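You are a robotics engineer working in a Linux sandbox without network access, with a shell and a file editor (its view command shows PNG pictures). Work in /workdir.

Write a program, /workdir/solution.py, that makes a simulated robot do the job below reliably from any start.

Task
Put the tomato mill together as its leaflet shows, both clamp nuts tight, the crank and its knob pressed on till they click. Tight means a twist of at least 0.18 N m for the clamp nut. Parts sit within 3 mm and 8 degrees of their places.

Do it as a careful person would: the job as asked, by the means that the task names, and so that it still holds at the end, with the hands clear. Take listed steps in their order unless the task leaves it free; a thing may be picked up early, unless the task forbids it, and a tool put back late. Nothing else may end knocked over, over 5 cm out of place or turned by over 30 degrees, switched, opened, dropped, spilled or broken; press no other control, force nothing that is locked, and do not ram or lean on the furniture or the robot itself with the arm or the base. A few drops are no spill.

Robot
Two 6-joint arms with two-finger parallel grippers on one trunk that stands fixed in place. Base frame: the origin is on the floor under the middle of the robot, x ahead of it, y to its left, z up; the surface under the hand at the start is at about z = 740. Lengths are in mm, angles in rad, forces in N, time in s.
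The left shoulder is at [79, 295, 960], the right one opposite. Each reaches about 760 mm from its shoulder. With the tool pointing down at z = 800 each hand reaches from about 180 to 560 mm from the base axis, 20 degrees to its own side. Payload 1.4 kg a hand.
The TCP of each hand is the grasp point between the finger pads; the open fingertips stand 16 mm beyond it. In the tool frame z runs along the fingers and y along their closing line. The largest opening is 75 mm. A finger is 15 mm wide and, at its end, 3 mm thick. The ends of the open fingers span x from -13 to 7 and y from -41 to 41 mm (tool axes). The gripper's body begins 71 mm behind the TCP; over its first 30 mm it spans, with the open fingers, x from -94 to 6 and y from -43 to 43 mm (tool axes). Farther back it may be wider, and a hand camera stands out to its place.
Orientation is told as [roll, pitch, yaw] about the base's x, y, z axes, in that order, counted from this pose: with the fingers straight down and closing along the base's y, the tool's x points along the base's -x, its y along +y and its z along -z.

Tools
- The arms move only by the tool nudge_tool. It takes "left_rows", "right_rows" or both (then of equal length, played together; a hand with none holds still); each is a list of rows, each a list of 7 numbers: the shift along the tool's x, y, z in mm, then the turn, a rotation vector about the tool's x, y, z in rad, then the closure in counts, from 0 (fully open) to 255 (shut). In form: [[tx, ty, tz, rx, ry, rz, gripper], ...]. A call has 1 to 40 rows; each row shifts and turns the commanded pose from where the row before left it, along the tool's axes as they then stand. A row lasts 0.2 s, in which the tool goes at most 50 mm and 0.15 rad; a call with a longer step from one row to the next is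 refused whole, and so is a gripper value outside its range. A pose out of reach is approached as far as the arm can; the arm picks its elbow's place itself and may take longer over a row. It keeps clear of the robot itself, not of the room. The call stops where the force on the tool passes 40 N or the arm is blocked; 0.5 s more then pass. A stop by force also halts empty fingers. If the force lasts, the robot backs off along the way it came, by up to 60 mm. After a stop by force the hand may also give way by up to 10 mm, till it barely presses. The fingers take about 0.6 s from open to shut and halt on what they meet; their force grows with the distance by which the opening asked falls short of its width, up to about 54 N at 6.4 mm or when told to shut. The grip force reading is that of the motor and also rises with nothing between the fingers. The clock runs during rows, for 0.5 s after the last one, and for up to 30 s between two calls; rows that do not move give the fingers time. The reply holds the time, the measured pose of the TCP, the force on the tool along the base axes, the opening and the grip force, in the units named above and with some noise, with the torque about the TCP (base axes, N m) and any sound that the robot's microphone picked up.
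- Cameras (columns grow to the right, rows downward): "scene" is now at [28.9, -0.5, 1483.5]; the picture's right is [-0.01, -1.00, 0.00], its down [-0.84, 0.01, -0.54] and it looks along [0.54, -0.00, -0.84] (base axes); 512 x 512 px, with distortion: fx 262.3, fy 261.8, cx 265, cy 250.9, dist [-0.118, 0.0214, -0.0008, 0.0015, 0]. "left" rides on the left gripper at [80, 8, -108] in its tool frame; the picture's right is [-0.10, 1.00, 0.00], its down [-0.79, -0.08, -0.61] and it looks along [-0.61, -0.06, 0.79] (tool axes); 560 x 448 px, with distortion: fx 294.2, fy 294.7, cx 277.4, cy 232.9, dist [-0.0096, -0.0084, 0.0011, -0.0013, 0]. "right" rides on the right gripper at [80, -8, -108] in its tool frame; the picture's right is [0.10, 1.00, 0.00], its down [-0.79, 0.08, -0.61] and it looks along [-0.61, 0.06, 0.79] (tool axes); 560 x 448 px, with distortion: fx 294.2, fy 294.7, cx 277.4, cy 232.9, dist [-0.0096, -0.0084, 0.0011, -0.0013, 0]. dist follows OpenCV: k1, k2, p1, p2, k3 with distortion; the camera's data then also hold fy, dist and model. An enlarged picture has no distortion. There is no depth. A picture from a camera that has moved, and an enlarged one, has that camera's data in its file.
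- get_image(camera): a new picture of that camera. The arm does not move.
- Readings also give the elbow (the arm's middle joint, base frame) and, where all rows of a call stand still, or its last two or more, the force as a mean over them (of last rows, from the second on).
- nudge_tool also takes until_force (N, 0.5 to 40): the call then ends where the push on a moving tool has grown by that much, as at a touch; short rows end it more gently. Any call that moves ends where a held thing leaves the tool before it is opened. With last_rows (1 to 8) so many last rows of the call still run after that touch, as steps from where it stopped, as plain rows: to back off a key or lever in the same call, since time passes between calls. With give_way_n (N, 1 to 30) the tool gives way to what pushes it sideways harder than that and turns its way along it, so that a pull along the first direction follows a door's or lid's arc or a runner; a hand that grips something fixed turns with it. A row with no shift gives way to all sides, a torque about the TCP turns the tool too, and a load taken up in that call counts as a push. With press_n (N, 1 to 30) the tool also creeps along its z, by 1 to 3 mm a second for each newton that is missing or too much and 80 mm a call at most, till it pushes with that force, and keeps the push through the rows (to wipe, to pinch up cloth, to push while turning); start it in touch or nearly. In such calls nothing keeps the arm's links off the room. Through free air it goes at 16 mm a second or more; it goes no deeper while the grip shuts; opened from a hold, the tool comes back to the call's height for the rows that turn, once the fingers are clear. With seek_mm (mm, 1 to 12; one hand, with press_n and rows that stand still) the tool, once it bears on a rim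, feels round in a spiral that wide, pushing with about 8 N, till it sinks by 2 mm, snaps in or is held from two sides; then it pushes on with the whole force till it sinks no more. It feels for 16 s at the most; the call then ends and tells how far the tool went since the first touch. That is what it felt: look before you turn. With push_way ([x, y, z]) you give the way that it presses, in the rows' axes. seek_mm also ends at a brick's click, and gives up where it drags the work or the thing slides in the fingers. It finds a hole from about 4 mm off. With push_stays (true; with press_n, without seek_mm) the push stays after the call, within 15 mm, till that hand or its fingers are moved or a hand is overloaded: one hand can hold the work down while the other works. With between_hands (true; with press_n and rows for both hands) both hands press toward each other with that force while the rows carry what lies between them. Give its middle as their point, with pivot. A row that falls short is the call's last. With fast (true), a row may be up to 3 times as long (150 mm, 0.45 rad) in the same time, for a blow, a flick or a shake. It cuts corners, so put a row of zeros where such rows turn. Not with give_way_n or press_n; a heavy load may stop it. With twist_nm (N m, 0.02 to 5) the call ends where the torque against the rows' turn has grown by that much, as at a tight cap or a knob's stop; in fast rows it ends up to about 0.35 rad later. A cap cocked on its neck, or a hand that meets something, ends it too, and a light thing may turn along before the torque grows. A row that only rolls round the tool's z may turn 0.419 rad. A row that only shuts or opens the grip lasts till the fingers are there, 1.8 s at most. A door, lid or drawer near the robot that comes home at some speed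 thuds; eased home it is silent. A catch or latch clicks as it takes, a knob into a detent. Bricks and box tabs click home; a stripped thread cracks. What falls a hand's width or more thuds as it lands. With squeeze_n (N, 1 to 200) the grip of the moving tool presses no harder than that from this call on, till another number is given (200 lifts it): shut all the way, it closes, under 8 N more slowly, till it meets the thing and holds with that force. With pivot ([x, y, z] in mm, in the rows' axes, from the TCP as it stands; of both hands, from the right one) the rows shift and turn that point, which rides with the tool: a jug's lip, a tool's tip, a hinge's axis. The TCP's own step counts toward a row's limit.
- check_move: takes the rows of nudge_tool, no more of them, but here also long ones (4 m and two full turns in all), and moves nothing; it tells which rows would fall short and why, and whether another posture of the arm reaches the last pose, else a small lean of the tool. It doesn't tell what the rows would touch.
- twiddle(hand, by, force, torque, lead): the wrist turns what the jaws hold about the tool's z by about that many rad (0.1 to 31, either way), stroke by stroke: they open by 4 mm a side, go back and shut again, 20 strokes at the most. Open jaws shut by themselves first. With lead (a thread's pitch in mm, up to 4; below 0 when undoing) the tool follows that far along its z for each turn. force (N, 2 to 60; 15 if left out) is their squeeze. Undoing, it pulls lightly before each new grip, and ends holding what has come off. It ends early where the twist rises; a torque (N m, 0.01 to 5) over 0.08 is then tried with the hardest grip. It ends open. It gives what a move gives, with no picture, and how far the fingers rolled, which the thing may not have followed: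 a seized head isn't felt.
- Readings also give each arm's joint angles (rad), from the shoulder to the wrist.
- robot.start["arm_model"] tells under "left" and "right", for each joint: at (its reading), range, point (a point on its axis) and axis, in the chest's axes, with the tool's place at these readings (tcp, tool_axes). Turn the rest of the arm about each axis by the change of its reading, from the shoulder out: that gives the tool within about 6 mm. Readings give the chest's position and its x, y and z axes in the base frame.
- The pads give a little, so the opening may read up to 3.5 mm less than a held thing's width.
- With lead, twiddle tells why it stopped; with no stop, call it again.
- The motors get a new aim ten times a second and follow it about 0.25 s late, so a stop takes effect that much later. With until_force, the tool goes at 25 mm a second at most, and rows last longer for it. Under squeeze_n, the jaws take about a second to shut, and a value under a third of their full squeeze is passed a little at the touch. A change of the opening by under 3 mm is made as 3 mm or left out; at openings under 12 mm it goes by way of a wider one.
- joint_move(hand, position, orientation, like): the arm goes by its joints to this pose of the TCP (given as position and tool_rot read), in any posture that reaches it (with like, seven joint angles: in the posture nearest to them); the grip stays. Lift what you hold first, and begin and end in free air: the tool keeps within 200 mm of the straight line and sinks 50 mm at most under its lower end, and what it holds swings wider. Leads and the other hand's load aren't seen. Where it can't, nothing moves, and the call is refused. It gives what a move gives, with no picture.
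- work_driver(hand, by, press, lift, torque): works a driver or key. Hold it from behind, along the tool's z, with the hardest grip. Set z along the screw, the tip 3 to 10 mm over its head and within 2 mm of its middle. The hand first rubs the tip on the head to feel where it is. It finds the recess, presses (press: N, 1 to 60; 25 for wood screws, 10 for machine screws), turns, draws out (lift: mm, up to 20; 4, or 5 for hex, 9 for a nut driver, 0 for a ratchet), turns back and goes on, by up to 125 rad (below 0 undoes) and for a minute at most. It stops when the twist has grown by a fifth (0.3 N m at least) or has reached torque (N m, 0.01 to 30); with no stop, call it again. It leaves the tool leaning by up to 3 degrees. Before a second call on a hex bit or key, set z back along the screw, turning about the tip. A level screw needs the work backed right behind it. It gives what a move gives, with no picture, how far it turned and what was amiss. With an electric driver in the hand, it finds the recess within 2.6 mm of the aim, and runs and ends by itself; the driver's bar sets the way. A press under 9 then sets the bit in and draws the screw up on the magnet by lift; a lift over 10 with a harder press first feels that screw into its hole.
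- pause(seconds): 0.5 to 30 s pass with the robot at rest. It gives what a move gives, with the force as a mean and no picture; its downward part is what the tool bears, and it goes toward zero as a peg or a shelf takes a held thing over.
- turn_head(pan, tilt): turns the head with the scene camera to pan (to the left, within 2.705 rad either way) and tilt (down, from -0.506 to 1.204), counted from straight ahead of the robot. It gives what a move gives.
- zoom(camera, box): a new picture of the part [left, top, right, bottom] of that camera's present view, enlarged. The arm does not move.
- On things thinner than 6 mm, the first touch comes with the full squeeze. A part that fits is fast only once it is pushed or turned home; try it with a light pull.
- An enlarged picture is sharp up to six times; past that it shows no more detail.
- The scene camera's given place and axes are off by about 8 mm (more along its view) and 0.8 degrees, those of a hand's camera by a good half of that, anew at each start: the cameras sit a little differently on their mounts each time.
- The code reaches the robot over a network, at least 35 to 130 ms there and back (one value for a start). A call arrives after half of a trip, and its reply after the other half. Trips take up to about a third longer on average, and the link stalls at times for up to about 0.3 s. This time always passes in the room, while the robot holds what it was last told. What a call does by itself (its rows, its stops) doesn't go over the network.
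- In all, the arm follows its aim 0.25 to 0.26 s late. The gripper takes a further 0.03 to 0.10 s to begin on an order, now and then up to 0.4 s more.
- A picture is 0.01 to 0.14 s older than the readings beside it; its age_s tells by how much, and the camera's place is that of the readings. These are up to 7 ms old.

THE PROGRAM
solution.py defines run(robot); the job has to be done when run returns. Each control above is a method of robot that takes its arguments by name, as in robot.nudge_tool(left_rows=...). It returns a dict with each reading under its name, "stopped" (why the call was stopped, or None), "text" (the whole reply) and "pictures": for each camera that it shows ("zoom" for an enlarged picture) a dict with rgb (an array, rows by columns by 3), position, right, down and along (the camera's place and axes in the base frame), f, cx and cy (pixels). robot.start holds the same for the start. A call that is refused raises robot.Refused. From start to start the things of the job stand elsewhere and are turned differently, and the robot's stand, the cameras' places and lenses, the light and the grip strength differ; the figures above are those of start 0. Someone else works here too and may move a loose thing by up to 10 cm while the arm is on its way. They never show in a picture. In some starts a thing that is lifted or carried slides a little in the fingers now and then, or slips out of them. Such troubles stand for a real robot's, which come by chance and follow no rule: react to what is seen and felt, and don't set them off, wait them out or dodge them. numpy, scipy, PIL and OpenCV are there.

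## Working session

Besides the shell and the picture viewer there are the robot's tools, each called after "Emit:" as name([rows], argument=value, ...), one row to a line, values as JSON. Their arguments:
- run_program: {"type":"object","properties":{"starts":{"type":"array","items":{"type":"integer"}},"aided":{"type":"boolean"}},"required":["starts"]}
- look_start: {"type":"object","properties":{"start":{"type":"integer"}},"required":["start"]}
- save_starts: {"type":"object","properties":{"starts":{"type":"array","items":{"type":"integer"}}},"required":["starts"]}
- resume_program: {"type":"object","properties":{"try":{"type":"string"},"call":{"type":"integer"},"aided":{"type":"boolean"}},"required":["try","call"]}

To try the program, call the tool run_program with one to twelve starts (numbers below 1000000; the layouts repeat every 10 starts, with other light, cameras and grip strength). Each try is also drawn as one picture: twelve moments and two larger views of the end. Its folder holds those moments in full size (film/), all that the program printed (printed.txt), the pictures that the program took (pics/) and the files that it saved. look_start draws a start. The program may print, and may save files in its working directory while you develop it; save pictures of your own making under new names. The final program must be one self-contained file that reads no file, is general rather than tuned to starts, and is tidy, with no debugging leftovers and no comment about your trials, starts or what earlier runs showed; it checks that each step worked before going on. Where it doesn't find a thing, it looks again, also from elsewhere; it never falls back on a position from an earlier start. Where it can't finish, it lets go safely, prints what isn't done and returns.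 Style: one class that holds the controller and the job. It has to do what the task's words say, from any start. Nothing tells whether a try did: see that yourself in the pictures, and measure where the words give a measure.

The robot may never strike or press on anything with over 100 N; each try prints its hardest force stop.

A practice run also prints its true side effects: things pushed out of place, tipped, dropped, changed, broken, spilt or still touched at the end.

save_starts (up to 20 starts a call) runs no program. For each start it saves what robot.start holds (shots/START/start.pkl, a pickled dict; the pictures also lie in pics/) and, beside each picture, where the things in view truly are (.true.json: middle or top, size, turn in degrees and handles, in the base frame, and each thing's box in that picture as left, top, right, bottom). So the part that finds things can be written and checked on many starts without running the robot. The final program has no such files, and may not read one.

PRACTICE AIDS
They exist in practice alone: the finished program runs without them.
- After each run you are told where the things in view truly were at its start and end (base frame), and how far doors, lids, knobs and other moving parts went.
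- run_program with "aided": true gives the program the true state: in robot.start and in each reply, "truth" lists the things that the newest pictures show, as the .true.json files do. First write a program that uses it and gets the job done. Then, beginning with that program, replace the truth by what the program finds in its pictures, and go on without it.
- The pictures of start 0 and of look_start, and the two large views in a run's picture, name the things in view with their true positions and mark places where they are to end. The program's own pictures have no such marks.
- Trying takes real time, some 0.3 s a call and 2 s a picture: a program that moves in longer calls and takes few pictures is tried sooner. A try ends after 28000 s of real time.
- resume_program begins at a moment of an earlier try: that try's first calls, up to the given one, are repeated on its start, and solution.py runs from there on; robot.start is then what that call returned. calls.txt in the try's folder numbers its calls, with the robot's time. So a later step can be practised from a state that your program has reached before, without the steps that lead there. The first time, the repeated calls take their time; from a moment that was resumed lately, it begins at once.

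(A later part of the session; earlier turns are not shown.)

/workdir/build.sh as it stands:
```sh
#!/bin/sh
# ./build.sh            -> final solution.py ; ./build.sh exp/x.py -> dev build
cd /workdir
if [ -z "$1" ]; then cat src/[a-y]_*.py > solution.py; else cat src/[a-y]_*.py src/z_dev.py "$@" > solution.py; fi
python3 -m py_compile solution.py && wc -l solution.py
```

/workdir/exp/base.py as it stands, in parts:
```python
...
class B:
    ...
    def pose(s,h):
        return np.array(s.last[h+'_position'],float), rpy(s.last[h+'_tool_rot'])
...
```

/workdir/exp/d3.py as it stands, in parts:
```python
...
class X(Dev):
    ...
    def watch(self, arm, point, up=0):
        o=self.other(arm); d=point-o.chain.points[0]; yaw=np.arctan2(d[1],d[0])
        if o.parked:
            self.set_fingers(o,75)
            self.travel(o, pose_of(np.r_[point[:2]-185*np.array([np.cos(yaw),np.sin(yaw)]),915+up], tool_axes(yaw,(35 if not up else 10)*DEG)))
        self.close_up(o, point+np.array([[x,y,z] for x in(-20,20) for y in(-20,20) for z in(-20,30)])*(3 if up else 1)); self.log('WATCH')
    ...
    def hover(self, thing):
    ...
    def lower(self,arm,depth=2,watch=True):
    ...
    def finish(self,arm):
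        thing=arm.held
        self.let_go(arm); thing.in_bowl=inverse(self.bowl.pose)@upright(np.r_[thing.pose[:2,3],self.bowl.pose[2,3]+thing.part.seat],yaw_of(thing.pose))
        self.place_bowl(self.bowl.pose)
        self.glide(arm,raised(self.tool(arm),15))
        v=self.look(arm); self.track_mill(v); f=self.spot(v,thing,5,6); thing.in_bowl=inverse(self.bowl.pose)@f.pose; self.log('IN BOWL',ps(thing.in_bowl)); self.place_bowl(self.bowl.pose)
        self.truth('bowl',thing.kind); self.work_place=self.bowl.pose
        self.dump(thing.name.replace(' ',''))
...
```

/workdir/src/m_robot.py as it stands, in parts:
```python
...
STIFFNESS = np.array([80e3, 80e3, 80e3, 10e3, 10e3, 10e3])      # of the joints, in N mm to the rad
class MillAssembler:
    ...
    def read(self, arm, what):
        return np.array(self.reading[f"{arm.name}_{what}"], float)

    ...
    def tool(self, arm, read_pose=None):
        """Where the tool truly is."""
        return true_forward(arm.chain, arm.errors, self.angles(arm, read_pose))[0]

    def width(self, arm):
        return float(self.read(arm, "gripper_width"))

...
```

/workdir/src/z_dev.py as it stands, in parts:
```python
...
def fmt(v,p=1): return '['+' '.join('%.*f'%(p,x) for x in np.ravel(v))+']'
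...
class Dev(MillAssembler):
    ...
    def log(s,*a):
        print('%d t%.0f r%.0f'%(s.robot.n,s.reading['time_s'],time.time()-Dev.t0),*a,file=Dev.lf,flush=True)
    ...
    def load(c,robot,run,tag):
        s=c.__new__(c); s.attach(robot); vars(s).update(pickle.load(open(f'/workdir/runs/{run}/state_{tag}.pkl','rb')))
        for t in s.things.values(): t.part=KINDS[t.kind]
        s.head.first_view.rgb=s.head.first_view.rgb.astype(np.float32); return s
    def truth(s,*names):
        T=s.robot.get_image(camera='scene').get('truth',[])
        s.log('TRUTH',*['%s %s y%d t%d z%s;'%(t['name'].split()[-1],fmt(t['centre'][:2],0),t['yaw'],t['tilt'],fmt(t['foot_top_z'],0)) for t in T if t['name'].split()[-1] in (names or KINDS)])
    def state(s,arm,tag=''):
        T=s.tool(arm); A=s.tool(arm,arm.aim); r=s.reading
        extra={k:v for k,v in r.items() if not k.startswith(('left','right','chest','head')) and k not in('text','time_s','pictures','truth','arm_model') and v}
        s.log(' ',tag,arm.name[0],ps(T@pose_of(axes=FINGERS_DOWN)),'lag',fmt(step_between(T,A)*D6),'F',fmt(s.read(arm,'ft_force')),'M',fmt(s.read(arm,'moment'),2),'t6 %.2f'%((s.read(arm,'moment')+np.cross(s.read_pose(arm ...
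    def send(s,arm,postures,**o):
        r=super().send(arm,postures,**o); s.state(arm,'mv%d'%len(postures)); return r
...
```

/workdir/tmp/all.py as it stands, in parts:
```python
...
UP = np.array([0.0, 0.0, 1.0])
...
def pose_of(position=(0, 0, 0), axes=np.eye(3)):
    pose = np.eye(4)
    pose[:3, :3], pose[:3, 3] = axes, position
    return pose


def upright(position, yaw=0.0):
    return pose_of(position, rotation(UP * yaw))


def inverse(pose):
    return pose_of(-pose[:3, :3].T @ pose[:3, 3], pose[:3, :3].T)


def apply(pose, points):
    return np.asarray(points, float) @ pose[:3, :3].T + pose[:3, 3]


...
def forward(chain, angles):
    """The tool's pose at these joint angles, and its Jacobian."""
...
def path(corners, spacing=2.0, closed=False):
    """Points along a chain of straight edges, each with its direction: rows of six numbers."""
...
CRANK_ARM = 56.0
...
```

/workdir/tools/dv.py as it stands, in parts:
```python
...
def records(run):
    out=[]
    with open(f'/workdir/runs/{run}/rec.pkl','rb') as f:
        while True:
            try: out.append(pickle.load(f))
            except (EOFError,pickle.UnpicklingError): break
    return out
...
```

```bash
cd /workdir; W=220 tools/l 020 0 27;  W=260 tools/l 020 28 | grep -vE " mv[0-9]+ "
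```

```text
1 t898 grip r [405.7 -81.5 879.4] y88.5 l0.6 lag [-0.3 1.1 0.3] F [1.3 2.0 0.9] t6 0.02 w 25.6 
2 t899 mv2 r [405.2 -82.2 879.1] y78.8 l0.9 lag [0.2 1.8 0.5] F [-4.8 -3.9 -0.7] t6 0.02 w 25.6 
3 t900 mv2 r [405.4 -82.4 879.2] y67.8 l0.8 lag [0.0 1.9 0.5] F [-0.9 -2.2 0.9] t6 0.17 w 25.6 
4 t901 mv2 r [404.8 -82.7 879.5] y56.3 l0.7 lag [0.6 2.2 0.1] F [-0.8 -1.9 -0.4] t6 0.24 w 25.6 
5 t901 TRUTH bowl [450 20] y-175 t0 z[740 870]; nut [407 -81] y57 t0 z[858 873]; nut [392 112] y141 t0 z[858 873];
6 t902 mv2 r [405.3 -82.7 879.2] y45.2 l0.7 lag [0.1 2.3 0.5] F [-3.5 -4.9 0.4] t6 0.34 w 25.6 
7 t903 mv2 r [404.3 -82.0 879.3] y34.2 l0.9 lag [1.1 1.6 0.4] F [-4.3 -5.1 0.6] t6 0.42 w 25.6 
8 t904 mv2 r [405.1 -83.2 879.5] y22.4 l1.0 lag [0.3 2.8 0.2] F [-4.4 -4.6 -1.0] t6 0.37 w 25.6 
9 t904 TRUTH bowl [450 20] y-176 t0 z[740 870]; nut [407 -81] y23 t0 z[858 873]; nut [392 112] y140 t0 z[858 873];
10 t905 mv2 r [405.7 -83.4 879.5] y11.5 l0.9 lag [-0.3 2.9 0.2] F [-1.1 -1.8 0.1] t6 0.45 w 25.6 
11 t906 mv2 r [405.0 -83.1 879.7] y0.3 l1.0 lag [0.4 2.7 -0.0] F [1.5 -0.8 1.3] t6 0.35 w 25.6 
12 t907 mv2 r [403.6 -82.6 880.1] y-11.2 l1.0 lag [1.8 2.1 -0.4] F [5.8 0.4 1.2] t6 0.18 w 25.6 
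13 t907 TRUTH bowl [449 19] y-176 t0 z[740 870]; nut [405 -81] y-10 t0 z[858 873]; nut [392 112] y140 t0 z[858 873];
14 t908 mv2 r [402.7 -83.6 880.5] y-22.4 l1.0 lag [2.7 3.2 -0.8] F [3.9 0.3 0.7] t6 0.40 w 25.6 
15 t910 mv2 r [401.1 -83.6 880.6] y-33.7 l1.1 lag [4.3 3.2 -0.9] F [3.6 0.4 0.9] t6 0.39 w 25.6 
16 t910 mv2 r [401.3 -84.0 880.4] y-44.8 l1.5 lag [4.1 3.5 -0.7] F [-0.3 -2.6 2.6] t6 0.45 w 25.6 
17 t910 TRUTH bowl [448 18] y-177 t0 z[739 872]; nut [403 -81] y-43 t1 z[858 874]; nut [393 113] y139 t0 z[857 873];
18 t912 mv2 r [400.5 -83.5 880.5] y-56.6 l1.2 lag [4.9 3.0 -0.8] F [1.4 -2.0 2.4] t6 0.35 w 25.6 
19 t913 mv2 r [400.9 -84.0 880.3] y-67.9 l1.2 lag [4.5 3.6 -0.6] F [-2.3 -3.6 2.2] t6 0.57 w 25.8 
20 t914 mv2 r [399.4 -82.9 880.0] y-78.8 l1.2 lag [6.0 2.5 -0.4] F [-4.4 -3.4 2.0] t6 0.74 w 25.8 
21 t914 TRUTH bowl [448 18] y-177 t1 z[739 872]; nut [403 -81] y-77 t1 z[858 874]; nut [393 113] y139 t1 z[857 873];
22 t915 mv2 r [398.5 -83.6 880.0] y-84.1 l1.0 lag [6.9 3.2 -0.3] F [-0.5 -2.0 1.4] t6 0.96 w 25.8 
23 t916 mv2 r [398.6 -84.0 880.0] y-84.2 l1.0 lag [6.8 3.6 -0.3] F [-0.5 -0.7 0.7] t6 0.89 w 25.8 
24 t916 mv2 r [398.8 -84.6 879.8] y-84.3 l1.0 lag [6.7 4.1 -0.1] F [-1.1 -1.1 1.1] t6 0.90 w 25.8 
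25 t916 TRUTH bowl [448 18] y-177 t0 z[739 871]; nut [402 -81] y-81 t0 z[858 873]; nut [393 113] y139 t0 z[858 873];
26 t918 mv2 r [398.3 -84.8 879.5] y-84.6 l0.9 lag [7.2 4.3 0.2] F [-0.8 -0.3 1.1] t6 0.89 w 25.8 
27 t922 mv19 r [405.6 -90.1 879.2] y-48.9 l0.9 lag [-7.3 5.3 0.4] F [-2.1 1.7 -0.1] t6 -0.27 w 25.5 
28 t923 grip r [404.6 -91.3 879.0] y-46.7 l0.7 lag [-6.3 6.5 0.5] F [-1.2 -0.9 -0.7] t6 0.04 w 42.6 
31 t926 grip l [387.9 123.1 859.1] y-85.9 l36.2 lag [0.5 0.2 0.3] F [1.0 -0.4 0.6] t6 -0.04 w 49.8 
34 t932 fit track_mill [396.7 10.1 740.7] y0.5 l0.0 share 0.51 n579
35 t932 TRUTH bowl [448 16] y-175 t0 z[740 870]; disc [399 12] y161 t0 z[783 806]; paddle [399 12] y-175 t0 z[786 883]; bar [399 12] y96 t0 z[853 858]; bush [399 12] y-5 t0 z[850 867]; nut [407 -85] y-48 t0 z[858 873]; nut [389 108] y141 t0 z[858 873]; crank [
35 t932 STATE nuts call 35
35 t932 PICK crank left [381.7 214.0 740.0] y168.8 l0.0 tool [380.6 214.7 763.6] y-31.2 l15.0 goal [396.7 10.1 869.7] y-174.8 l0.0 cost 7.1
37 t938 grip l [250.0 449.6 995.7] y29.7 l0.5 lag [0.0 0.4 1.9] F [0.2 1.0 0.4] t6 -0.05 w 42.8 
39 t941 learn (30, 0.07, '[0.07 0.34 0.11 0.06 0.05 0.13]')
39 t941 fit crank [381.1 214.0 740.0] y168.2 l0.0 share 0.49 n179
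43 t946 grip l [379.4 214.1 763.0] y-31.9 l15.0 lag [-2.8 -0.7 0.0] F [0.5 0.0 0.5] t6 0.01 w 21.0 
46 t951 fit track_mill [395.8 8.0 739.7] y0.0 l0.0 share 0.52 n879
47 t951 fit crank [4.3 0.1 25.4] y-19.8 l166.3 share 0.49 n186
47 t951 hold change [-0.21 0.11 2.79 -1.05 -1.33 1.05]
47 t951 fit hover [396.5 8.1 882.7] y0.0 l0.0 share 0.69 n23
47 t951 peg [0.67 0.11 -0.00]
50 t953 fit hover [397.5 9.6 868.7] y0.0 l0.0 share 0.49 n876
50 t953 low [1.00 1.49 -0.00]
50 t953 STATE over call 50
51 t954 grip r [256.8 -453.6 1000.4] y-29.7 l0.8 lag [-1.2 2.6 -0.5] F [0.5 -0.5 -0.8] t6 -0.00 w 74.5 
53 t958 WATCH
53 t958 height 17.4 lag 0.7 off [1.6 1.4]
54 t959 height 17.4 lag 1.4 off [1.3 1.1]
55 t960 height 12.9 lag -2.5 off [1.6 -0.0]
56 t960 height 13.1 lag -1.6 off [1.6 0.1]
57 t961 height 12.5 lag -1.5 off [0.3 -0.6]
58 t962 height 12.2 lag 0.2 off [0.1 -0.2]
59 t963 height 12.0 lag 2.0 off [-0.0 -0.1]
60 t964 height 12.0 lag 4.0 off [-0.3 0.6]
61 t965 height 11.9 lag 5.9 off [-0.6 0.5]
62 t965 height 11.9 lag 7.9 off [-0.6 0.6]
63 t968 height 11.9 lag 7.9 off [-1.3 0.8]
64 t970 height 2.6 lag -1.4 off [-0.8 1.0]
65 t971 height 0.9 lag 2.9 off [-3.4 0.7]
66 t972 height 0.7 lag 8.7 off [-2.5 0.5]
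67 t972 WATCH
68 t972 TRUTH bowl [448 16] y-175 t0 z[740 870]; crank [373 10] y-175 t2 z[871 901];
68 t972 STATE on call 68
```

```bash
cd /workdir && grep -E " mv| grip" runs/020_start21/log.txt | head -22 | sed 's/ r[0-9]* / /; s/\[[0-9. -]*\] y/y/' | cut -c1-160; W=200 tools/l 020 44 68 | grep " mv"; python3 tools/fits.py 020_start21 39 46 47 50 53 67 s=500 c=3
```

```text
1 t898   grip r y88.5 l0.6 lag [-0.3 1.1 0.3 -0.0 -0.1 0.1] F [1.3 2.0 0.9] M [-0.17 0.23 -0.04] t6 0.02 w 25.6 
2 t899   mv2 r y78.8 l0.9 lag [0.2 1.8 0.5 0.3 -0.2 -1.7] F [-4.8 -3.9 -0.7] M [0.17 -0.28 0.20] t6 0.02 w 25.6 
3 t900   mv2 r y67.8 l0.8 lag [0.0 1.9 0.5 0.1 -0.2 -2.1] F [-0.9 -2.2 0.9] M [-0.05 0.24 0.17] t6 0.17 w 25.6 
4 t901   mv2 r y56.3 l0.7 lag [0.6 2.2 0.1 0.1 -0.1 -2.1] F [-0.8 -1.9 -0.4] M [-0.07 0.25 0.22] t6 0.24 w 25.6 
6 t902   mv2 r y45.2 l0.7 lag [0.1 2.3 0.5 0.1 -0.0 -2.4] F [-3.5 -4.9 0.4] M [0.36 0.02 0.31] t6 0.34 w 25.6 
7 t903   mv2 r y34.2 l0.9 lag [1.1 1.6 0.4 0.2 -0.2 -2.9] F [-4.3 -5.1 0.6] M [0.34 -0.09 0.35] t6 0.42 w 25.6 
8 t904   mv2 r y22.4 l1.0 lag [0.3 2.8 0.2 0.0 -0.4 -2.6] F [-4.4 -4.6 -1.0] M [0.34 -0.14 0.26] t6 0.37 w 25.6 
10 t905   mv2 r y11.5 l0.9 lag [-0.3 2.9 0.2 -0.2 -0.4 -3.1] F [-1.1 -1.8 0.1] M [0.35 -0.19 0.39] t6 0.45 w 25.6 
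11 t906   mv2 r y0.3 l1.0 lag [0.4 2.7 -0.0 -0.2 -0.5 -3.4] F [1.5 -0.8 1.3] M [0.42 -0.22 0.32] t6 0.35 w 25.6 
12 t907   mv2 r y-11.2 l1.0 lag [1.8 2.1 -0.4 -0.1 -0.4 -3.3] F [5.8 0.4 1.2] M [0.29 0.30 0.26] t6 0.18 w 25.6 
14 t908   mv2 r y-22.4 l1.0 lag [2.7 3.2 -0.8 0.1 -0.4 -3.6] F [3.9 0.3 0.7] M [0.34 0.12 0.49] t6 0.40 w 25.6 
15 t910   mv2 r y-33.7 l1.1 lag [4.3 3.2 -0.9 0.2 -0.4 -3.7] F [3.6 0.4 0.9] M [0.33 0.15 0.51] t6 0.39 w 25.6 
16 t910   mv2 r y-44.8 l1.5 lag [4.1 3.5 -0.7 0.1 -0.8 -4.1] F [-0.3 -2.6 2.6] M [0.40 -0.62 0.36] t6 0.45 w 25.6 
18 t912   mv2 r y-56.6 l1.2 lag [4.9 3.0 -0.8 0.3 -0.7 -3.8] F [1.4 -2.0 2.4] M [0.48 -0.29 0.36] t6 0.35 w 25.6 
19 t913   mv2 r y-67.9 l1.2 lag [4.5 3.6 -0.6 0.3 -0.7 -3.9] F [-2.3 -3.6 2.2] M [0.33 -0.38 0.42] t6 0.57 w 25.8 
20 t914   mv2 r y-78.8 l1.2 lag [6.0 2.5 -0.4 0.3 -0.7 -4.4] F [-4.4 -3.4 2.0] M [0.32 -0.67 0.51] t6 0.74 w 25.8 
22 t915   mv2 r y-84.1 l1.0 lag [6.9 3.2 -0.3 0.3 -0.6 -10.6] F [-0.5 -2.0 1.4] M [0.28 -0.20 0.93] t6 0.96 w 25.8 
23 t916   mv2 r y-84.2 l1.0 lag [6.8 3.6 -0.3 0.3 -0.7 -22.0] F [-0.5 -0.7 0.7] M [0.25 -0.23 0.87] t6 0.89 w 25.8 
24 t916   mv2 r y-84.3 l1.0 lag [6.7 4.1 -0.1 0.2 -0.7 -33.3] F [-1.1 -1.1 1.1] M [0.18 -0.24 0.85] t6 0.90 w 25.8 
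26 t918   mv2 r y-84.6 l0.9 lag [7.2 4.3 0.2 -0.0 -0.5 -44.5] F [-0.8 -0.3 1.1] M [0.15 -0.28 0.85] t6 0.89 w 25.8 
27 t922   mv19 r y-48.9 l0.9 lag [-7.3 5.3 0.4 -0.4 0.1 -35.7] F [-2.1 1.7 -0.1] M [-0.28 0.12 -0.30] t6 -0.27 w 25.5 
28 t923   grip r y-46.7 l0.7 lag [-6.3 6.5 0.5 -0.3 0.3 -37.9] F [-1.2 -0.9 -0.7] M [0.02 -0.01 -0.03] t6 0.04 w 42.6 
44 t947 mv4 l [374.8 214.9 783.2] y-31.7 l14.3 lag [1.8 -1.5 4.8] F [0.0 -0.2 -2.3] t6 0.03 w 21.0 
45 t951 mv13 l [394.9 12.4 943.3] y-14.9 l14.9 lag [0.4 -1.9 1.4] F [-2.2 2.0 -1.8] t6 -0.09 w 21.0 
48 t952 mv2 l [395.5 8.0 923.0] y-14.2 l14.3 lag [-0.3 -0.9 -1.2] F [2.9 -3.4 0.7] t6 0.11 w 21.0 
49 t953 mv2 l [394.4 9.2 912.0] y-13.4 l13.7 lag [0.1 -1.1 -0.9] F [-0.3 -0.3 0.8] t6 -0.00 w 20.9 
52 t958 mv14 r [258.8 -119.3 913.9] y43.3 l35.0 lag [2.3 3.9 1.1] F [0.5 -0.1 -0.1] t6 0.01 w 74.5 
54 t959 mv1 l [394.5 9.4 911.8] y-13.4 l13.7 lag [1.0 -0.5 -1.4] F [-0.3 0.3 -0.1] t6 0.01 w 20.9 
55 t960 mv1 l [394.5 10.3 907.3] y-13.4 l13.1 lag [1.8 -0.8 2.5] F [-3.3 3.3 -2.4] t6 -0.07 w 20.9 
56 t960 mv1 l [394.5 10.2 907.5] y-13.4 l13.1 lag [2.1 -0.7 1.6] F [-1.3 0.4 -0.4] t6 -0.02 w 20.9 
57 t961 mv1 l [395.7 10.9 906.9] y-13.4 l13.1 lag [1.2 -1.4 1.5] F [-1.6 0.4 -0.3] t6 -0.01 w 20.9 
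58 t962 mv1 l [395.9 10.5 906.6] y-13.4 l13.2 lag [1.0 -1.1 -0.2] F [1.9 -1.2 0.7] t6 0.05 w 20.9 
59 t963 mv1 l [396.0 10.4 906.4] y-13.4 l13.2 lag [1.0 -1.1 -2.0] F [0.0 -0.5 2.3] t6 0.04 w 20.9 
60 t964 mv1 l [396.3 9.7 906.4] y-13.4 l13.3 lag [0.7 -0.4 -4.0] F [0.8 -0.8 4.2] t6 0.04 w 20.9 
61 t965 mv1 l [396.6 9.9 906.3] y-13.4 l13.3 lag [0.3 -0.5 -5.9] F [1.9 -1.6 6.0] t6 0.09 w 20.9 
62 t965 mv1 l [396.6 9.8 906.3] y-13.3 l13.3 lag [0.2 -0.3 -7.9] F [2.4 -1.9 8.4] t6 0.09 w 20.9 
63 t968 mv9 l [397.1 9.7 906.3] y-13.4 l13.8 lag [-0.3 -0.2 -7.9] F [-0.5 0.1 1.0] t6 -0.01 w 20.9 
64 t970 mv9 l [396.9 9.3 897.0] y-13.5 l13.1 lag [-0.1 0.3 1.4] F [3.6 -2.4 0.3] t6 0.05 w 20.9 
65 t971 mv1 l [399.3 9.7 895.3] y-13.2 l13.4 lag [-2.7 0.1 -2.9] F [-1.0 -0.3 4.1] t6 0.02 w 20.9 
66 t972 mv1 l [398.3 10.0 895.1] y-13.4 l13.9 lag [-2.3 -0.1 -8.7] F [1.9 -1.5 7.3] t6 0.05 w 20.9 
```

View /workdir/tmp/a.png

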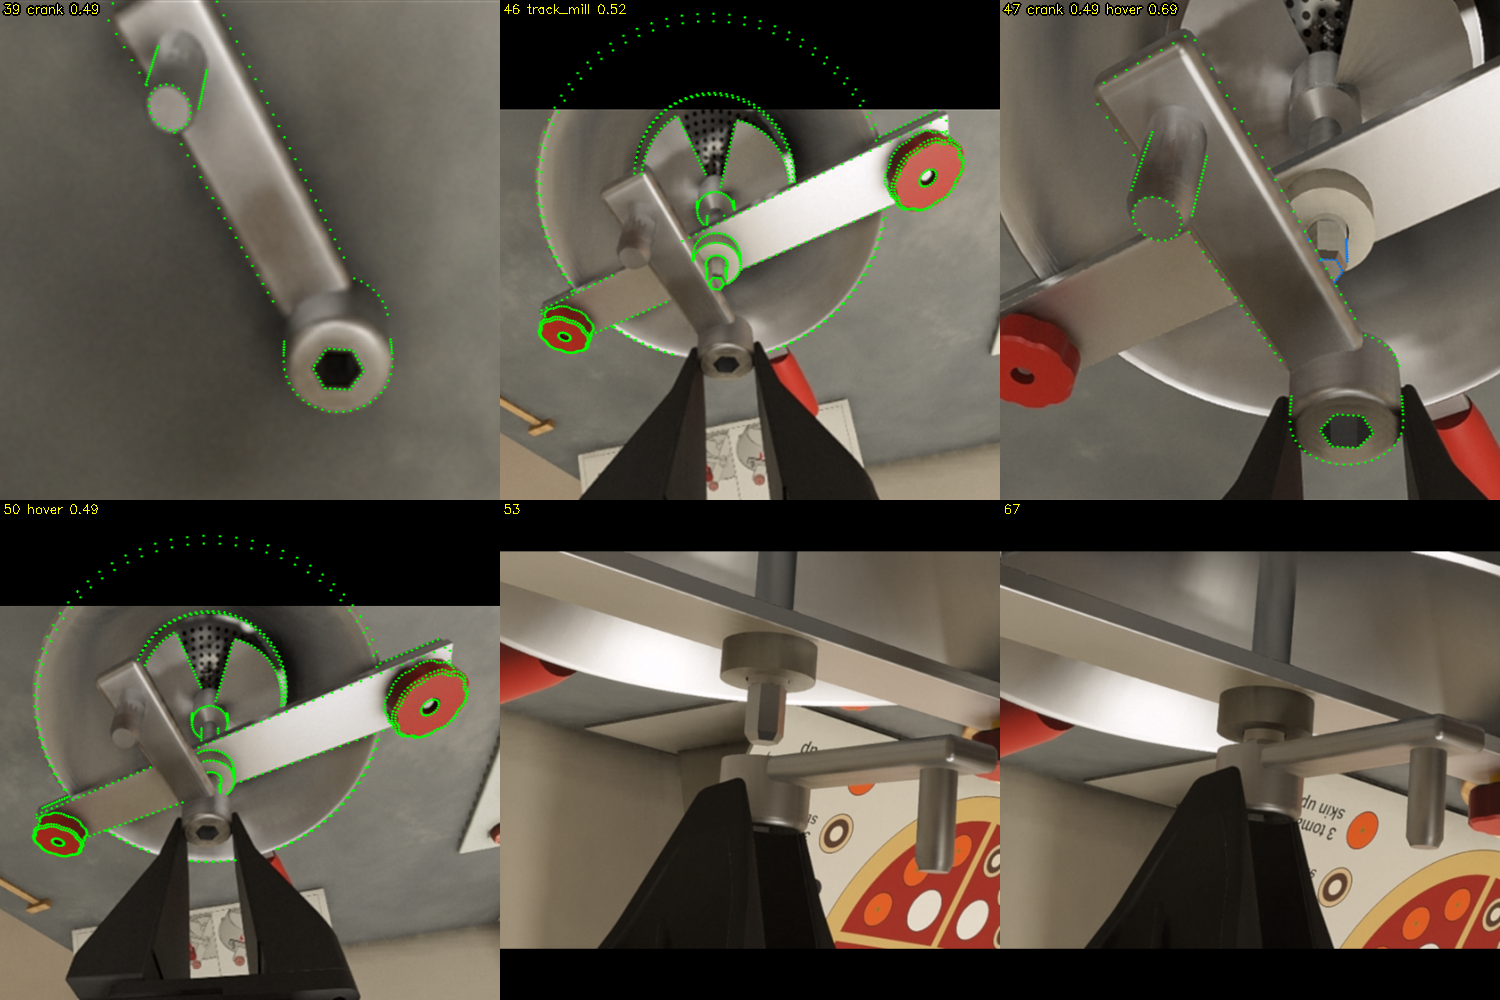

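```bash
cd /workdir && grep -il "sound\|crack" runs/020_start21/log.txt
python3 - <<'E'
p='/workdir/src/z_dev.py'; s=open(p).read()
a=s.index("'t6 %.2f'"); b=s.index("'w',s.width(arm),extra")
s=s[:a]+"'Fm',fmt(r.get(arm.name+'_mean force',[])),"+s[b:]
open(p,'w').write(s)
E
cat >> exp/d3.py <<'E'
    def press_home(self, arm):
        thing = arm.held
        axes = (self.bowl.pose @ thing.local @ inverse(thing.hold))[:3, :3]
        way = -UP - 0.08 * self.bowl.pose[:3, :2] @ thing.local[:2, 3] / CRANK_ARM
        trim = np.zeros(3)
        for force in range(6, 33, 3):
            posture = self.posture(arm, pose_of(self.tool(arm)[:3, 3], axes))
            jacobian = forward(arm.chain, posture)[1][:3]
            self.send(arm, [posture + jacobian.T @ (force * way + trim) / STIFFNESS] * 3)
            trim += 0.3 * (force * way + self.read(arm, "mean force"))
            self.log('   force', force, fmt(trim), 'height %.1f' % ((self.tool(arm) @ thing.hold) - self.bowl.pose @ thing.local)[2, 3]); self.truth('bowl', thing.kind)
            if 'click' in self.reading['text']:
                self.log(self.reading['text'][-200:]); break
        self.watch(arm,(self.bowl.pose@thing.local)[:3,3])
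E
cat > exp/r.py <<'E'
def run(robot):
    import traceback
    m=X.load(robot,'020_start21','on')
    try:
        L,R=m.arms; arm=L
        m.press_home(arm); m.finish(arm); m.truth('bowl','crank')
        t=m.things['knob']; c=m.things['crank']
        m.seats=lambda t: ([upright(apply(c.pose,(CRANK_ARM,0,6)))],m.arms)
        arm=m.hover(t); m.lower(arm,9); m.press_home(arm); m.finish(arm)
        m.watch(arm,t.pose[:3,3]); m.truth()
    except Exception: m.log(traceback.format_exc()); print('EXC')
E
./build.sh exp/d3.py exp/r.py
```

```text
1526 solution.py
```

Emit:
resume_program(try="020_start21", call=617, aided=true)

```text
start 21: the program ran to its end; ended at 1079 s after 98 calls; force stops 0; side effects: none; picture: runs/021_start21/film.png
truly, at the start (base frame, mm): tomato mill bowl middle [565.0, -22.0, 805.0], turned -88.0 degrees; sieve disc middle [353.0, -139.0, 751.0], turned 116.0 degrees; mill paddle middle [538.0, -247.0, 789.0], turned 84.0 degrees; bridge bar middle [568.0, -345.0, 754.0], turned 7.0 degrees; bearing bush middle [405.0, -15.0, 748.0], turned -21.0 degrees; clamp nut middle [656.0, 172.0, 747.0], turned 141.0 degrees; clamp nut middle [446.0, 154.0, 747.0], turned -166.0 degrees; mill crank middle [354.0, 222.0, 753.0], turned 169.0 degrees; crank knob middle [360.0, 104.0, 760.0], turned 58.0 degrees; mozzarella slice middle [457.0, 278.0, 754.0], turned -90.0 degrees; mozzarella slice middle [460.0, 342.0, 754.0], turned 90.0 degrees; sausage slice middle [523.0, 278.0, 754.0], turned -53.0 degrees; tomato half middle [526.0, 342.0, 756.0], turned 127.0 degrees; prep board middle [557.0, 310.0, 744.0], turned -90.0 degrees; sausage slice middle [589.0, 278.0, 754.0], turned -16.0 degrees; tomato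 half middle [592.0, 342.0, 756.0], turned 164.0 degrees
truly, at the end (base frame, mm): tomato mill bowl middle [448.0, 16.0, 805.0], turned -175.0 degrees; sieve disc middle [399.0, 12.0, 794.0], turned 161.0 degrees; mill paddle middle [399.0, 11.0, 834.0], turned -179.0 degrees; bridge bar middle [399.0, 12.0, 855.0], turned 96.0 degrees; bearing bush middle [399.0, 12.0, 858.0], turned -15.0 degrees; clamp nut middle [407.0, -85.0, 865.0], turned -48.0 degrees; clamp nut middle [389.0, 108.0, 865.0], turned 141.0 degrees; mill crank middle [372.0, 11.0, 883.0], turned -179.0 degrees; crank knob middle [341.0, 2.0, 910.0], turned 5.0 degrees; mozzarella slice middle [457.0, 278.0, 754.0], turned -90.0 degrees; mozzarella slice middle [460.0, 342.0, 754.0], turned 90.0 degrees; sausage slice middle [523.0, 278.0, 754.0], turned -53.0 degrees; tomato half middle [526.0, 342.0, 756.0], turned 127.0 degrees; prep board middle [557.0, 310.0, 744.0], turned -90.0 degrees; sausage slice middle [589.0, 278.0, 754.0], turned -16.0 degrees
```

```bash
cd /workdir; W=200 tools/l 021 | grep -vE " mv([12]|[4-9]|[0-9][0-9]) "
```

```text
1 t974 mv3 l [398.1 10.8 894.5] y-13.6 l13.8 lag [-6.3 5.0 -18.1] F [-1.4 0.8 4.8] Fm [-2.3 1.5 4.1] w 20.9 
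1 t974 force 6 [-0.7 0.5 -0.6] height 0.1
2 t974 TRUTH bowl [448 16] y-175 t0 z[740 870]; crank [373 10] y-176 t2 z[871 901];
3 t975 mv3 l [397.4 11.8 893.2] y-14.0 l13.6 lag [-14.6 12.0 -28.9] F [-1.4 -0.9 8.4] Fm [-1.2 0.2 8.6] w 20.9 
3 t975 force 9 [-1.1 0.5 -0.7] height -1.2
4 t975 TRUTH bowl [448 16] y-175 t0 z[740 870]; crank [372 11] y-176 t1 z[871 899];
5 t976 mv3 l [397.0 11.8 891.8] y-14.0 l13.5 lag [-21.2 17.1 -37.7] F [1.4 -2.3 14.7] Fm [1.6 -2.0 14.4] w 20.9 
5 t976 force 12 [-0.6 -0.1 0.0] height -2.6
6 t976 TRUTH bowl [448 16] y-175 t0 z[740 870]; crank [372 11] y-176 t1 z[870 898];
7 t978 mv3 l [396.5 12.0 891.0] y-14.0 l13.8 lag [-20.6 15.4 -44.3] F [0.1 -0.7 16.2] Fm [0.3 -1.4 16.8] w 20.9 {'heard': 'snap'}
7 t978 force 15 [-0.5 -0.5 0.6] height -3.4
8 t978 TRUTH bowl [448 16] y-175 t0 z[740 870]; crank [372 12] y-176 t1 z[869 897];
9 t979 mv3 l [396.0 11.7 890.7] y-14.0 l13.7 lag [-23.1 16.3 -51.5] F [-0.4 -0.4 17.9] Fm [0.4 -0.8 18.4] w 20.9 
9 t979 force 18 [-0.3 -0.8 0.7] height -3.7
10 t979 TRUTH bowl [448 16] y-175 t0 z[740 870]; crank [372 12] y-177 t1 z[869 897];
11 t980 mv3 l [396.1 12.3 890.7] y-13.9 l13.9 lag [-26.5 17.4 -59.7] F [0.6 -1.4 20.5] Fm [-0.6 -0.1 20.4] w 20.9 
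11 t980 force 21 [-0.5 -0.8 0.5] height -3.7
12 t980 TRUTH bowl [448 16] y-175 t0 z[740 870]; crank [372 12] y-177 t1 z[869 897];
13 t982 mv3 l [394.6 11.7 889.9] y-14.1 l13.7 lag [-30.7 22.4 -67.4] F [-0.2 0.9 23.3] Fm [-0.8 0.4 23.0] w 20.9 
13 t982 force 24 [-0.8 -0.7 0.2] height -4.5
14 t982 TRUTH bowl [448 16] y-175 t0 z[740 870]; crank [372 12] y-177 t1 z[869 897];
15 t983 mv3 l [393.7 12.8 888.3] y-14.1 l13.5 lag [-37.6 26.2 -75.0] F [0.4 0.1 26.4] Fm [-0.1 0.2 26.4] w 20.9 
15 t983 force 27 [-0.8 -0.6 0.0] height -6.1
16 t983 TRUTH bowl [448 16] y-175 t0 z[740 870]; crank [372 12] y-177 t1 z[869 897];
17 t984 mv3 l [392.4 13.7 883.7] y-14.1 l13.3 lag [-42.7 31.3 -79.5] F [1.0 -1.0 27.5] Fm [1.0 -0.5 28.7] w 20.9 
17 t984 force 30 [-0.5 -0.8 -0.4] height -10.8
18 t984 TRUTH bowl [448 16] y-175 t0 z[740 870]; crank [372 12] y-177 t1 z[869 897];
19 t984 WATCH
21 t988 grip l [395.9 11.3 892.1] y-13.9 l14.8 lag [-3.5 2.3 -8.4] F [0.3 0.1 0.8] Fm [0.2 -0.2 1.8] w 34.9 
22 t990 mv3 l [388.6 16.1 908.2] y-14.1 l12.1 lag [0.3 -0.1 2.6] F [-2.0 0.7 -1.3] Fm [] w 34.9 
24 t991 fit track_mill [397.1 9.6 741.0] y0.3 l0.0 share 0.42 n1011
24 t991 fit crank [397.4 10.0 870.0] y-177.6 l0.0 share 0.52 n187
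24 t991 IN BOWL [-0.4 0.3 129.0] y-93.1 l0.0
25 t991 TRUTH bowl [448 16] y-175 t0 z[740 870]; crank [372 11] y-177 t0 z[869 896];
25 t991 STATE crank call 25
26 t991 TRUTH bowl [448 16] y-175 t0 z[740 870]; crank [372 11] y-177 t0 z[869 896];
26 t991 PICK knob right [261.3 139.1 740.0] y-30.2 l0.0 tool [260.9 137.9 778.1] y69.8 l15.0 goal [341.5 7.6 876.0] y-50.0 l0.0 cost 6.0
28 t997 grip r [258.1 -119.2 913.7] y43.5 l35.1 lag [2.6 1.9 1.3] F [0.3 0.9 0.2] Fm [0.6 0.3 0.1] w 50.5 
30 t1000 learn (48, 0.06, '[0.85 -0.16 0.17 -0.01 -0.06 -0.15]')
30 t1000 fit knob [259.2 138.4 740.0] y-30.2 l0.0 share 0.44 n108
38 t1008 SURVEY bowl [395.8 8.8 740.0] y-85.3 l0.0; disc [394.9 8.4 783.0] y24.9 l0.0; paddle [395.3 8.8 786.0] y-175.8 l0.0; bar [396.0 8.7 852.0] y94.2 l0.0; bush [396.5 8.6 849.0] y14.8 l0.0; nut 1
38 t1008 PICK knob right [260.3 137.6 740.0] y0.0 l0.0 tool [260.1 136.8 777.9] y70.0 l10.0 goal [340.2 7.6 875.0] y-20.0 l0.0 cost 5.9
39 t1015 grip r [252.7 -450.8 1000.6] y-29.3 l0.6 lag [-1.4 0.7 -0.6] F [0.5 0.0 -0.1] Fm [0.5 -0.5 0.2] w 50.5 
41 t1022 learn (39, 0.11, '[-0.32 -0.16 -0.02 -0.12 0.04 0.04]')
41 t1022 fit knob [260.7 139.1 740.0] y-0.0 l0.0 share 0.47 n105
42 t1024 mv3 r [260.0 139.5 805.2] y70.2 l10.4 lag [0.9 0.6 -2.6] F [0.3 -0.5 0.5] Fm [] w 50.5 
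48 t1031 grip r [260.6 138.5 776.5] y70.2 l10.0 lag [1.4 1.7 4.3] F [0.1 -0.8 0.2] Fm [0.3 0.6 -0.1] w 26.5 
51 t1035 fit track_mill [397.0 8.9 740.1] y0.7 l0.0 share 0.52 n870
52 t1035 fit knob [6.0 0.3 36.2] y-109.5 l170.3 share 0.84 n111
52 t1035 hold change [0.27 0.32 0.16 -0.11 -0.29 0.00]
52 t1035 fit hover [340.8 7.7 895.1] y-0.0 l0.0 share 0.78 n48
52 t1035 peg [0.84 0.59 -0.00]
54 t1038 mv3 r [342.6 6.6 935.5] y50.0 l9.6 lag [-0.2 0.4 -3.6] F [-0.6 -1.2 -0.5] Fm [] w 26.5 
55 t1038 fit hover [340.8 8.2 874.1] y0.0 l0.0 share 0.48 n885
55 t1038 low [-0.05 0.48 0.00]
56 t1039 grip l [250.9 450.3 997.5] y30.1 l0.2 lag [-1.1 -0.4 2.6] F [0.1 -0.2 -0.9] Fm [0.6 0.1 0.1] w 74.8 
58 t1042 WATCH
58 t1042 height 24.8 lag 3.6 off [-1.8 1.3]
59 t1044 height 24.4 lag 4.0 off [-1.0 0.5]
60 t1044 height 22.6 lag 2.8 off [-0.5 0.9]
61 t1045 height 21.9 lag 2.9 off [-0.1 0.7]
62 t1046 height 21.8 lag 4.8 off [0.1 0.4]
63 t1047 height 21.5 lag 6.5 off [0.2 0.2]
64 t1048 height 21.5 lag 8.5 off [0.0 0.1]
65 t1050 height 21.3 lag 8.2 off [0.5 -1.5]
66 t1052 height 21.0 lag 7.9 off [-0.2 -0.9]
67 t1055 height 21.0 lag 7.9 off [-0.0 -1.1]
68 t1057 height 21.0 lag 7.9 off [-0.1 -0.9]
69 t1060 height 21.1 lag 8.0 off [0.2 -0.6]
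70 t1060 WATCH
71 t1060 TRUTH bowl [448 16] y-175 t0 z[740 870]; knob [343 9] y7 t1 z[896 936];
72 t1061 mv3 r [341.2 7.1 931.5] y50.2 l9.7 lag [-2.6 -4.3 -15.9] F [-1.7 -0.7 4.1] Fm [-1.1 -0.6 4.4] w 26.5 
72 t1061 force 6 [-0.2 -0.2 -0.5] height 20.8
73 t1061 TRUTH bowl [448 16] y-175 t0 z[740 870]; knob [343 8] y7 t0 z[896 936];
74 t1063 mv3 r [341.4 6.9 930.8] y50.2 l9.7 lag [-4.9 -9.6 -24.7] F [-0.9 0.1 8.1] Fm [-0.6 0.3 8.4] w 26.5 
74 t1063 force 9 [-0.1 -0.1 -0.7] height 20.0
75 t1063 TRUTH bowl [448 16] y-175 t0 z[740 870]; knob [343 9] y7 t0 z[896 936];
76 t1064 mv3 r [341.5 6.7 930.2] y50.2 l9.7 lag [-5.9 -12.2 -33.1] F [-0.3 1.2 13.5] Fm [-0.6 1.1 12.9] w 26.5 
76 t1064 force 12 [-0.0 0.2 -0.4] height 19.4
77 t1064 TRUTH bowl [448 16] y-175 t0 z[740 870]; knob [342 9] y7 t0 z[896 936];
78 t1065 mv3 r [341.2 7.1 929.2] y50.1 l9.8 lag [-5.9 -13.7 -39.8] F [-0.3 0.7 15.2] Fm [-0.0 1.2 15.7] w 26.5 
78 t1065 force 15 [0.3 0.6 -0.2] height 18.5
79 t1065 TRUTH bowl [448 16] y-175 t0 z[740 870]; knob [342 9] y7 t1 z[896 936];
80 t1067 mv3 r [340.9 7.7 928.6] y50.2 l9.8 lag [-4.9 -14.5 -47.3] F [-1.9 -0.3 16.7] Fm [-1.3 0.1 18.1] w 26.5 
80 t1067 force 18 [0.4 0.6 -0.2] height 17.9
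81 t1067 TRUTH bowl [448 16] y-175 t0 z[740 870]; knob [342 10] y7 t1 z[896 936];
82 t1068 mv3 r [340.6 8.0 928.2] y50.1 l9.8 lag [-6.3 -17.3 -55.1] F [-1.1 0.4 19.7] Fm [-1.8 -0.0 19.8] w 26.5 
82 t1068 force 21 [0.4 0.6 -0.5] height 17.5
83 t1068 TRUTH bowl [448 16] y-175 t0 z[740 870]; knob [341 10] y7 t1 z[896 936];
84 t1069 mv3 r [340.1 7.8 927.0] y50.1 l9.6 lag [-8.4 -20.9 -62.6] F [-2.1 0.7 23.8] Fm [-2.0 0.7 23.6] w 26.5 
84 t1069 force 24 [0.3 0.9 -0.6] height 16.2
85 t1069 TRUTH bowl [448 16] y-175 t0 z[740 870]; knob [341 11] y7 t1 z[895 936];
86 t1071 mv3 r [339.2 7.5 925.0] y50.2 l9.4 lag [-10.1 -23.5 -69.5] F [-2.3 -0.5 25.3] Fm [-2.4 -0.2 25.9] w 26.5 
86 t1071 force 27 [0.2 0.8 -1.0] height 14.3
87 t1071 TRUTH bowl [448 16] y-175 t0 z[740 870]; knob [341 11] y7 t1 z[895 936];
88 t1072 mv3 r [338.3 7.5 920.6] y50.1 l9.3 lag [-13.4 -28.7 -74.7] F [-1.6 1.1 29.2] Fm [-1.7 0.7 28.6] w 26.5 
88 t1072 force 30 [0.5 1.0 -1.4] height 9.9
89 t1072 TRUTH bowl [448 16] y-175 t0 z[740 870]; knob [341 11] y7 t1 z[895 936];
90 t1072 WATCH
92 t1076 grip r [340.0 10.2 932.4] y50.2 l11.0 lag [-1.7 -2.8 -11.8] F [0.1 -0.3 0.5] Fm [0.7 0.7 0.5] w 42.4 
95 t1078 fit track_mill [397.6 9.3 739.3] y0.0 l0.0 share 0.43 n1079
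95 t1078 fit knob [344.6 3.4 874.3] y-20.1 l0.0 share 0.23 n106
95 t1078 IN BOWL [0.9 -53.3 135.0] y64.5 l0.0
96 t1078 TRUTH bowl [448 16] y-175 t0 z[740 870]; knob [341 2] y5 t27 z[884 936];
96 t1078 STATE knob call 96
97 t1078 WATCH
98 t1078 TRUTH bowl [448 16] y-175 t0 z[740 870]; disc [399 12] y161 t0 z[783 806]; paddle [399 11] y-179 t0 z[786 883]; bar [399 12] y96 t0 z[853 858]; bush [399 12] y-15 t0 z[850 867]; nut [407 -85]
```

```bash
cd /workdir && python3 tools/fits.py 021_start21 19 30 41 52 58 70 90 97 s=380 c=4; python3 - <<'E'
import sys; sys.path.insert(0,'tools')
from dv import *
R=records('021_start21'); print(R[7][2]['text'][-150:])
E
```

```text
chest position: [-0.3, 0.1, 960.3]
chest axes: [[1.0, 0.0, 0.0003], [0.0, 1.0, 0.0], [-0.0003, 0.0, 1.0]]
head pan, tilt: [-0.002, 1.049]
heard: snap
```

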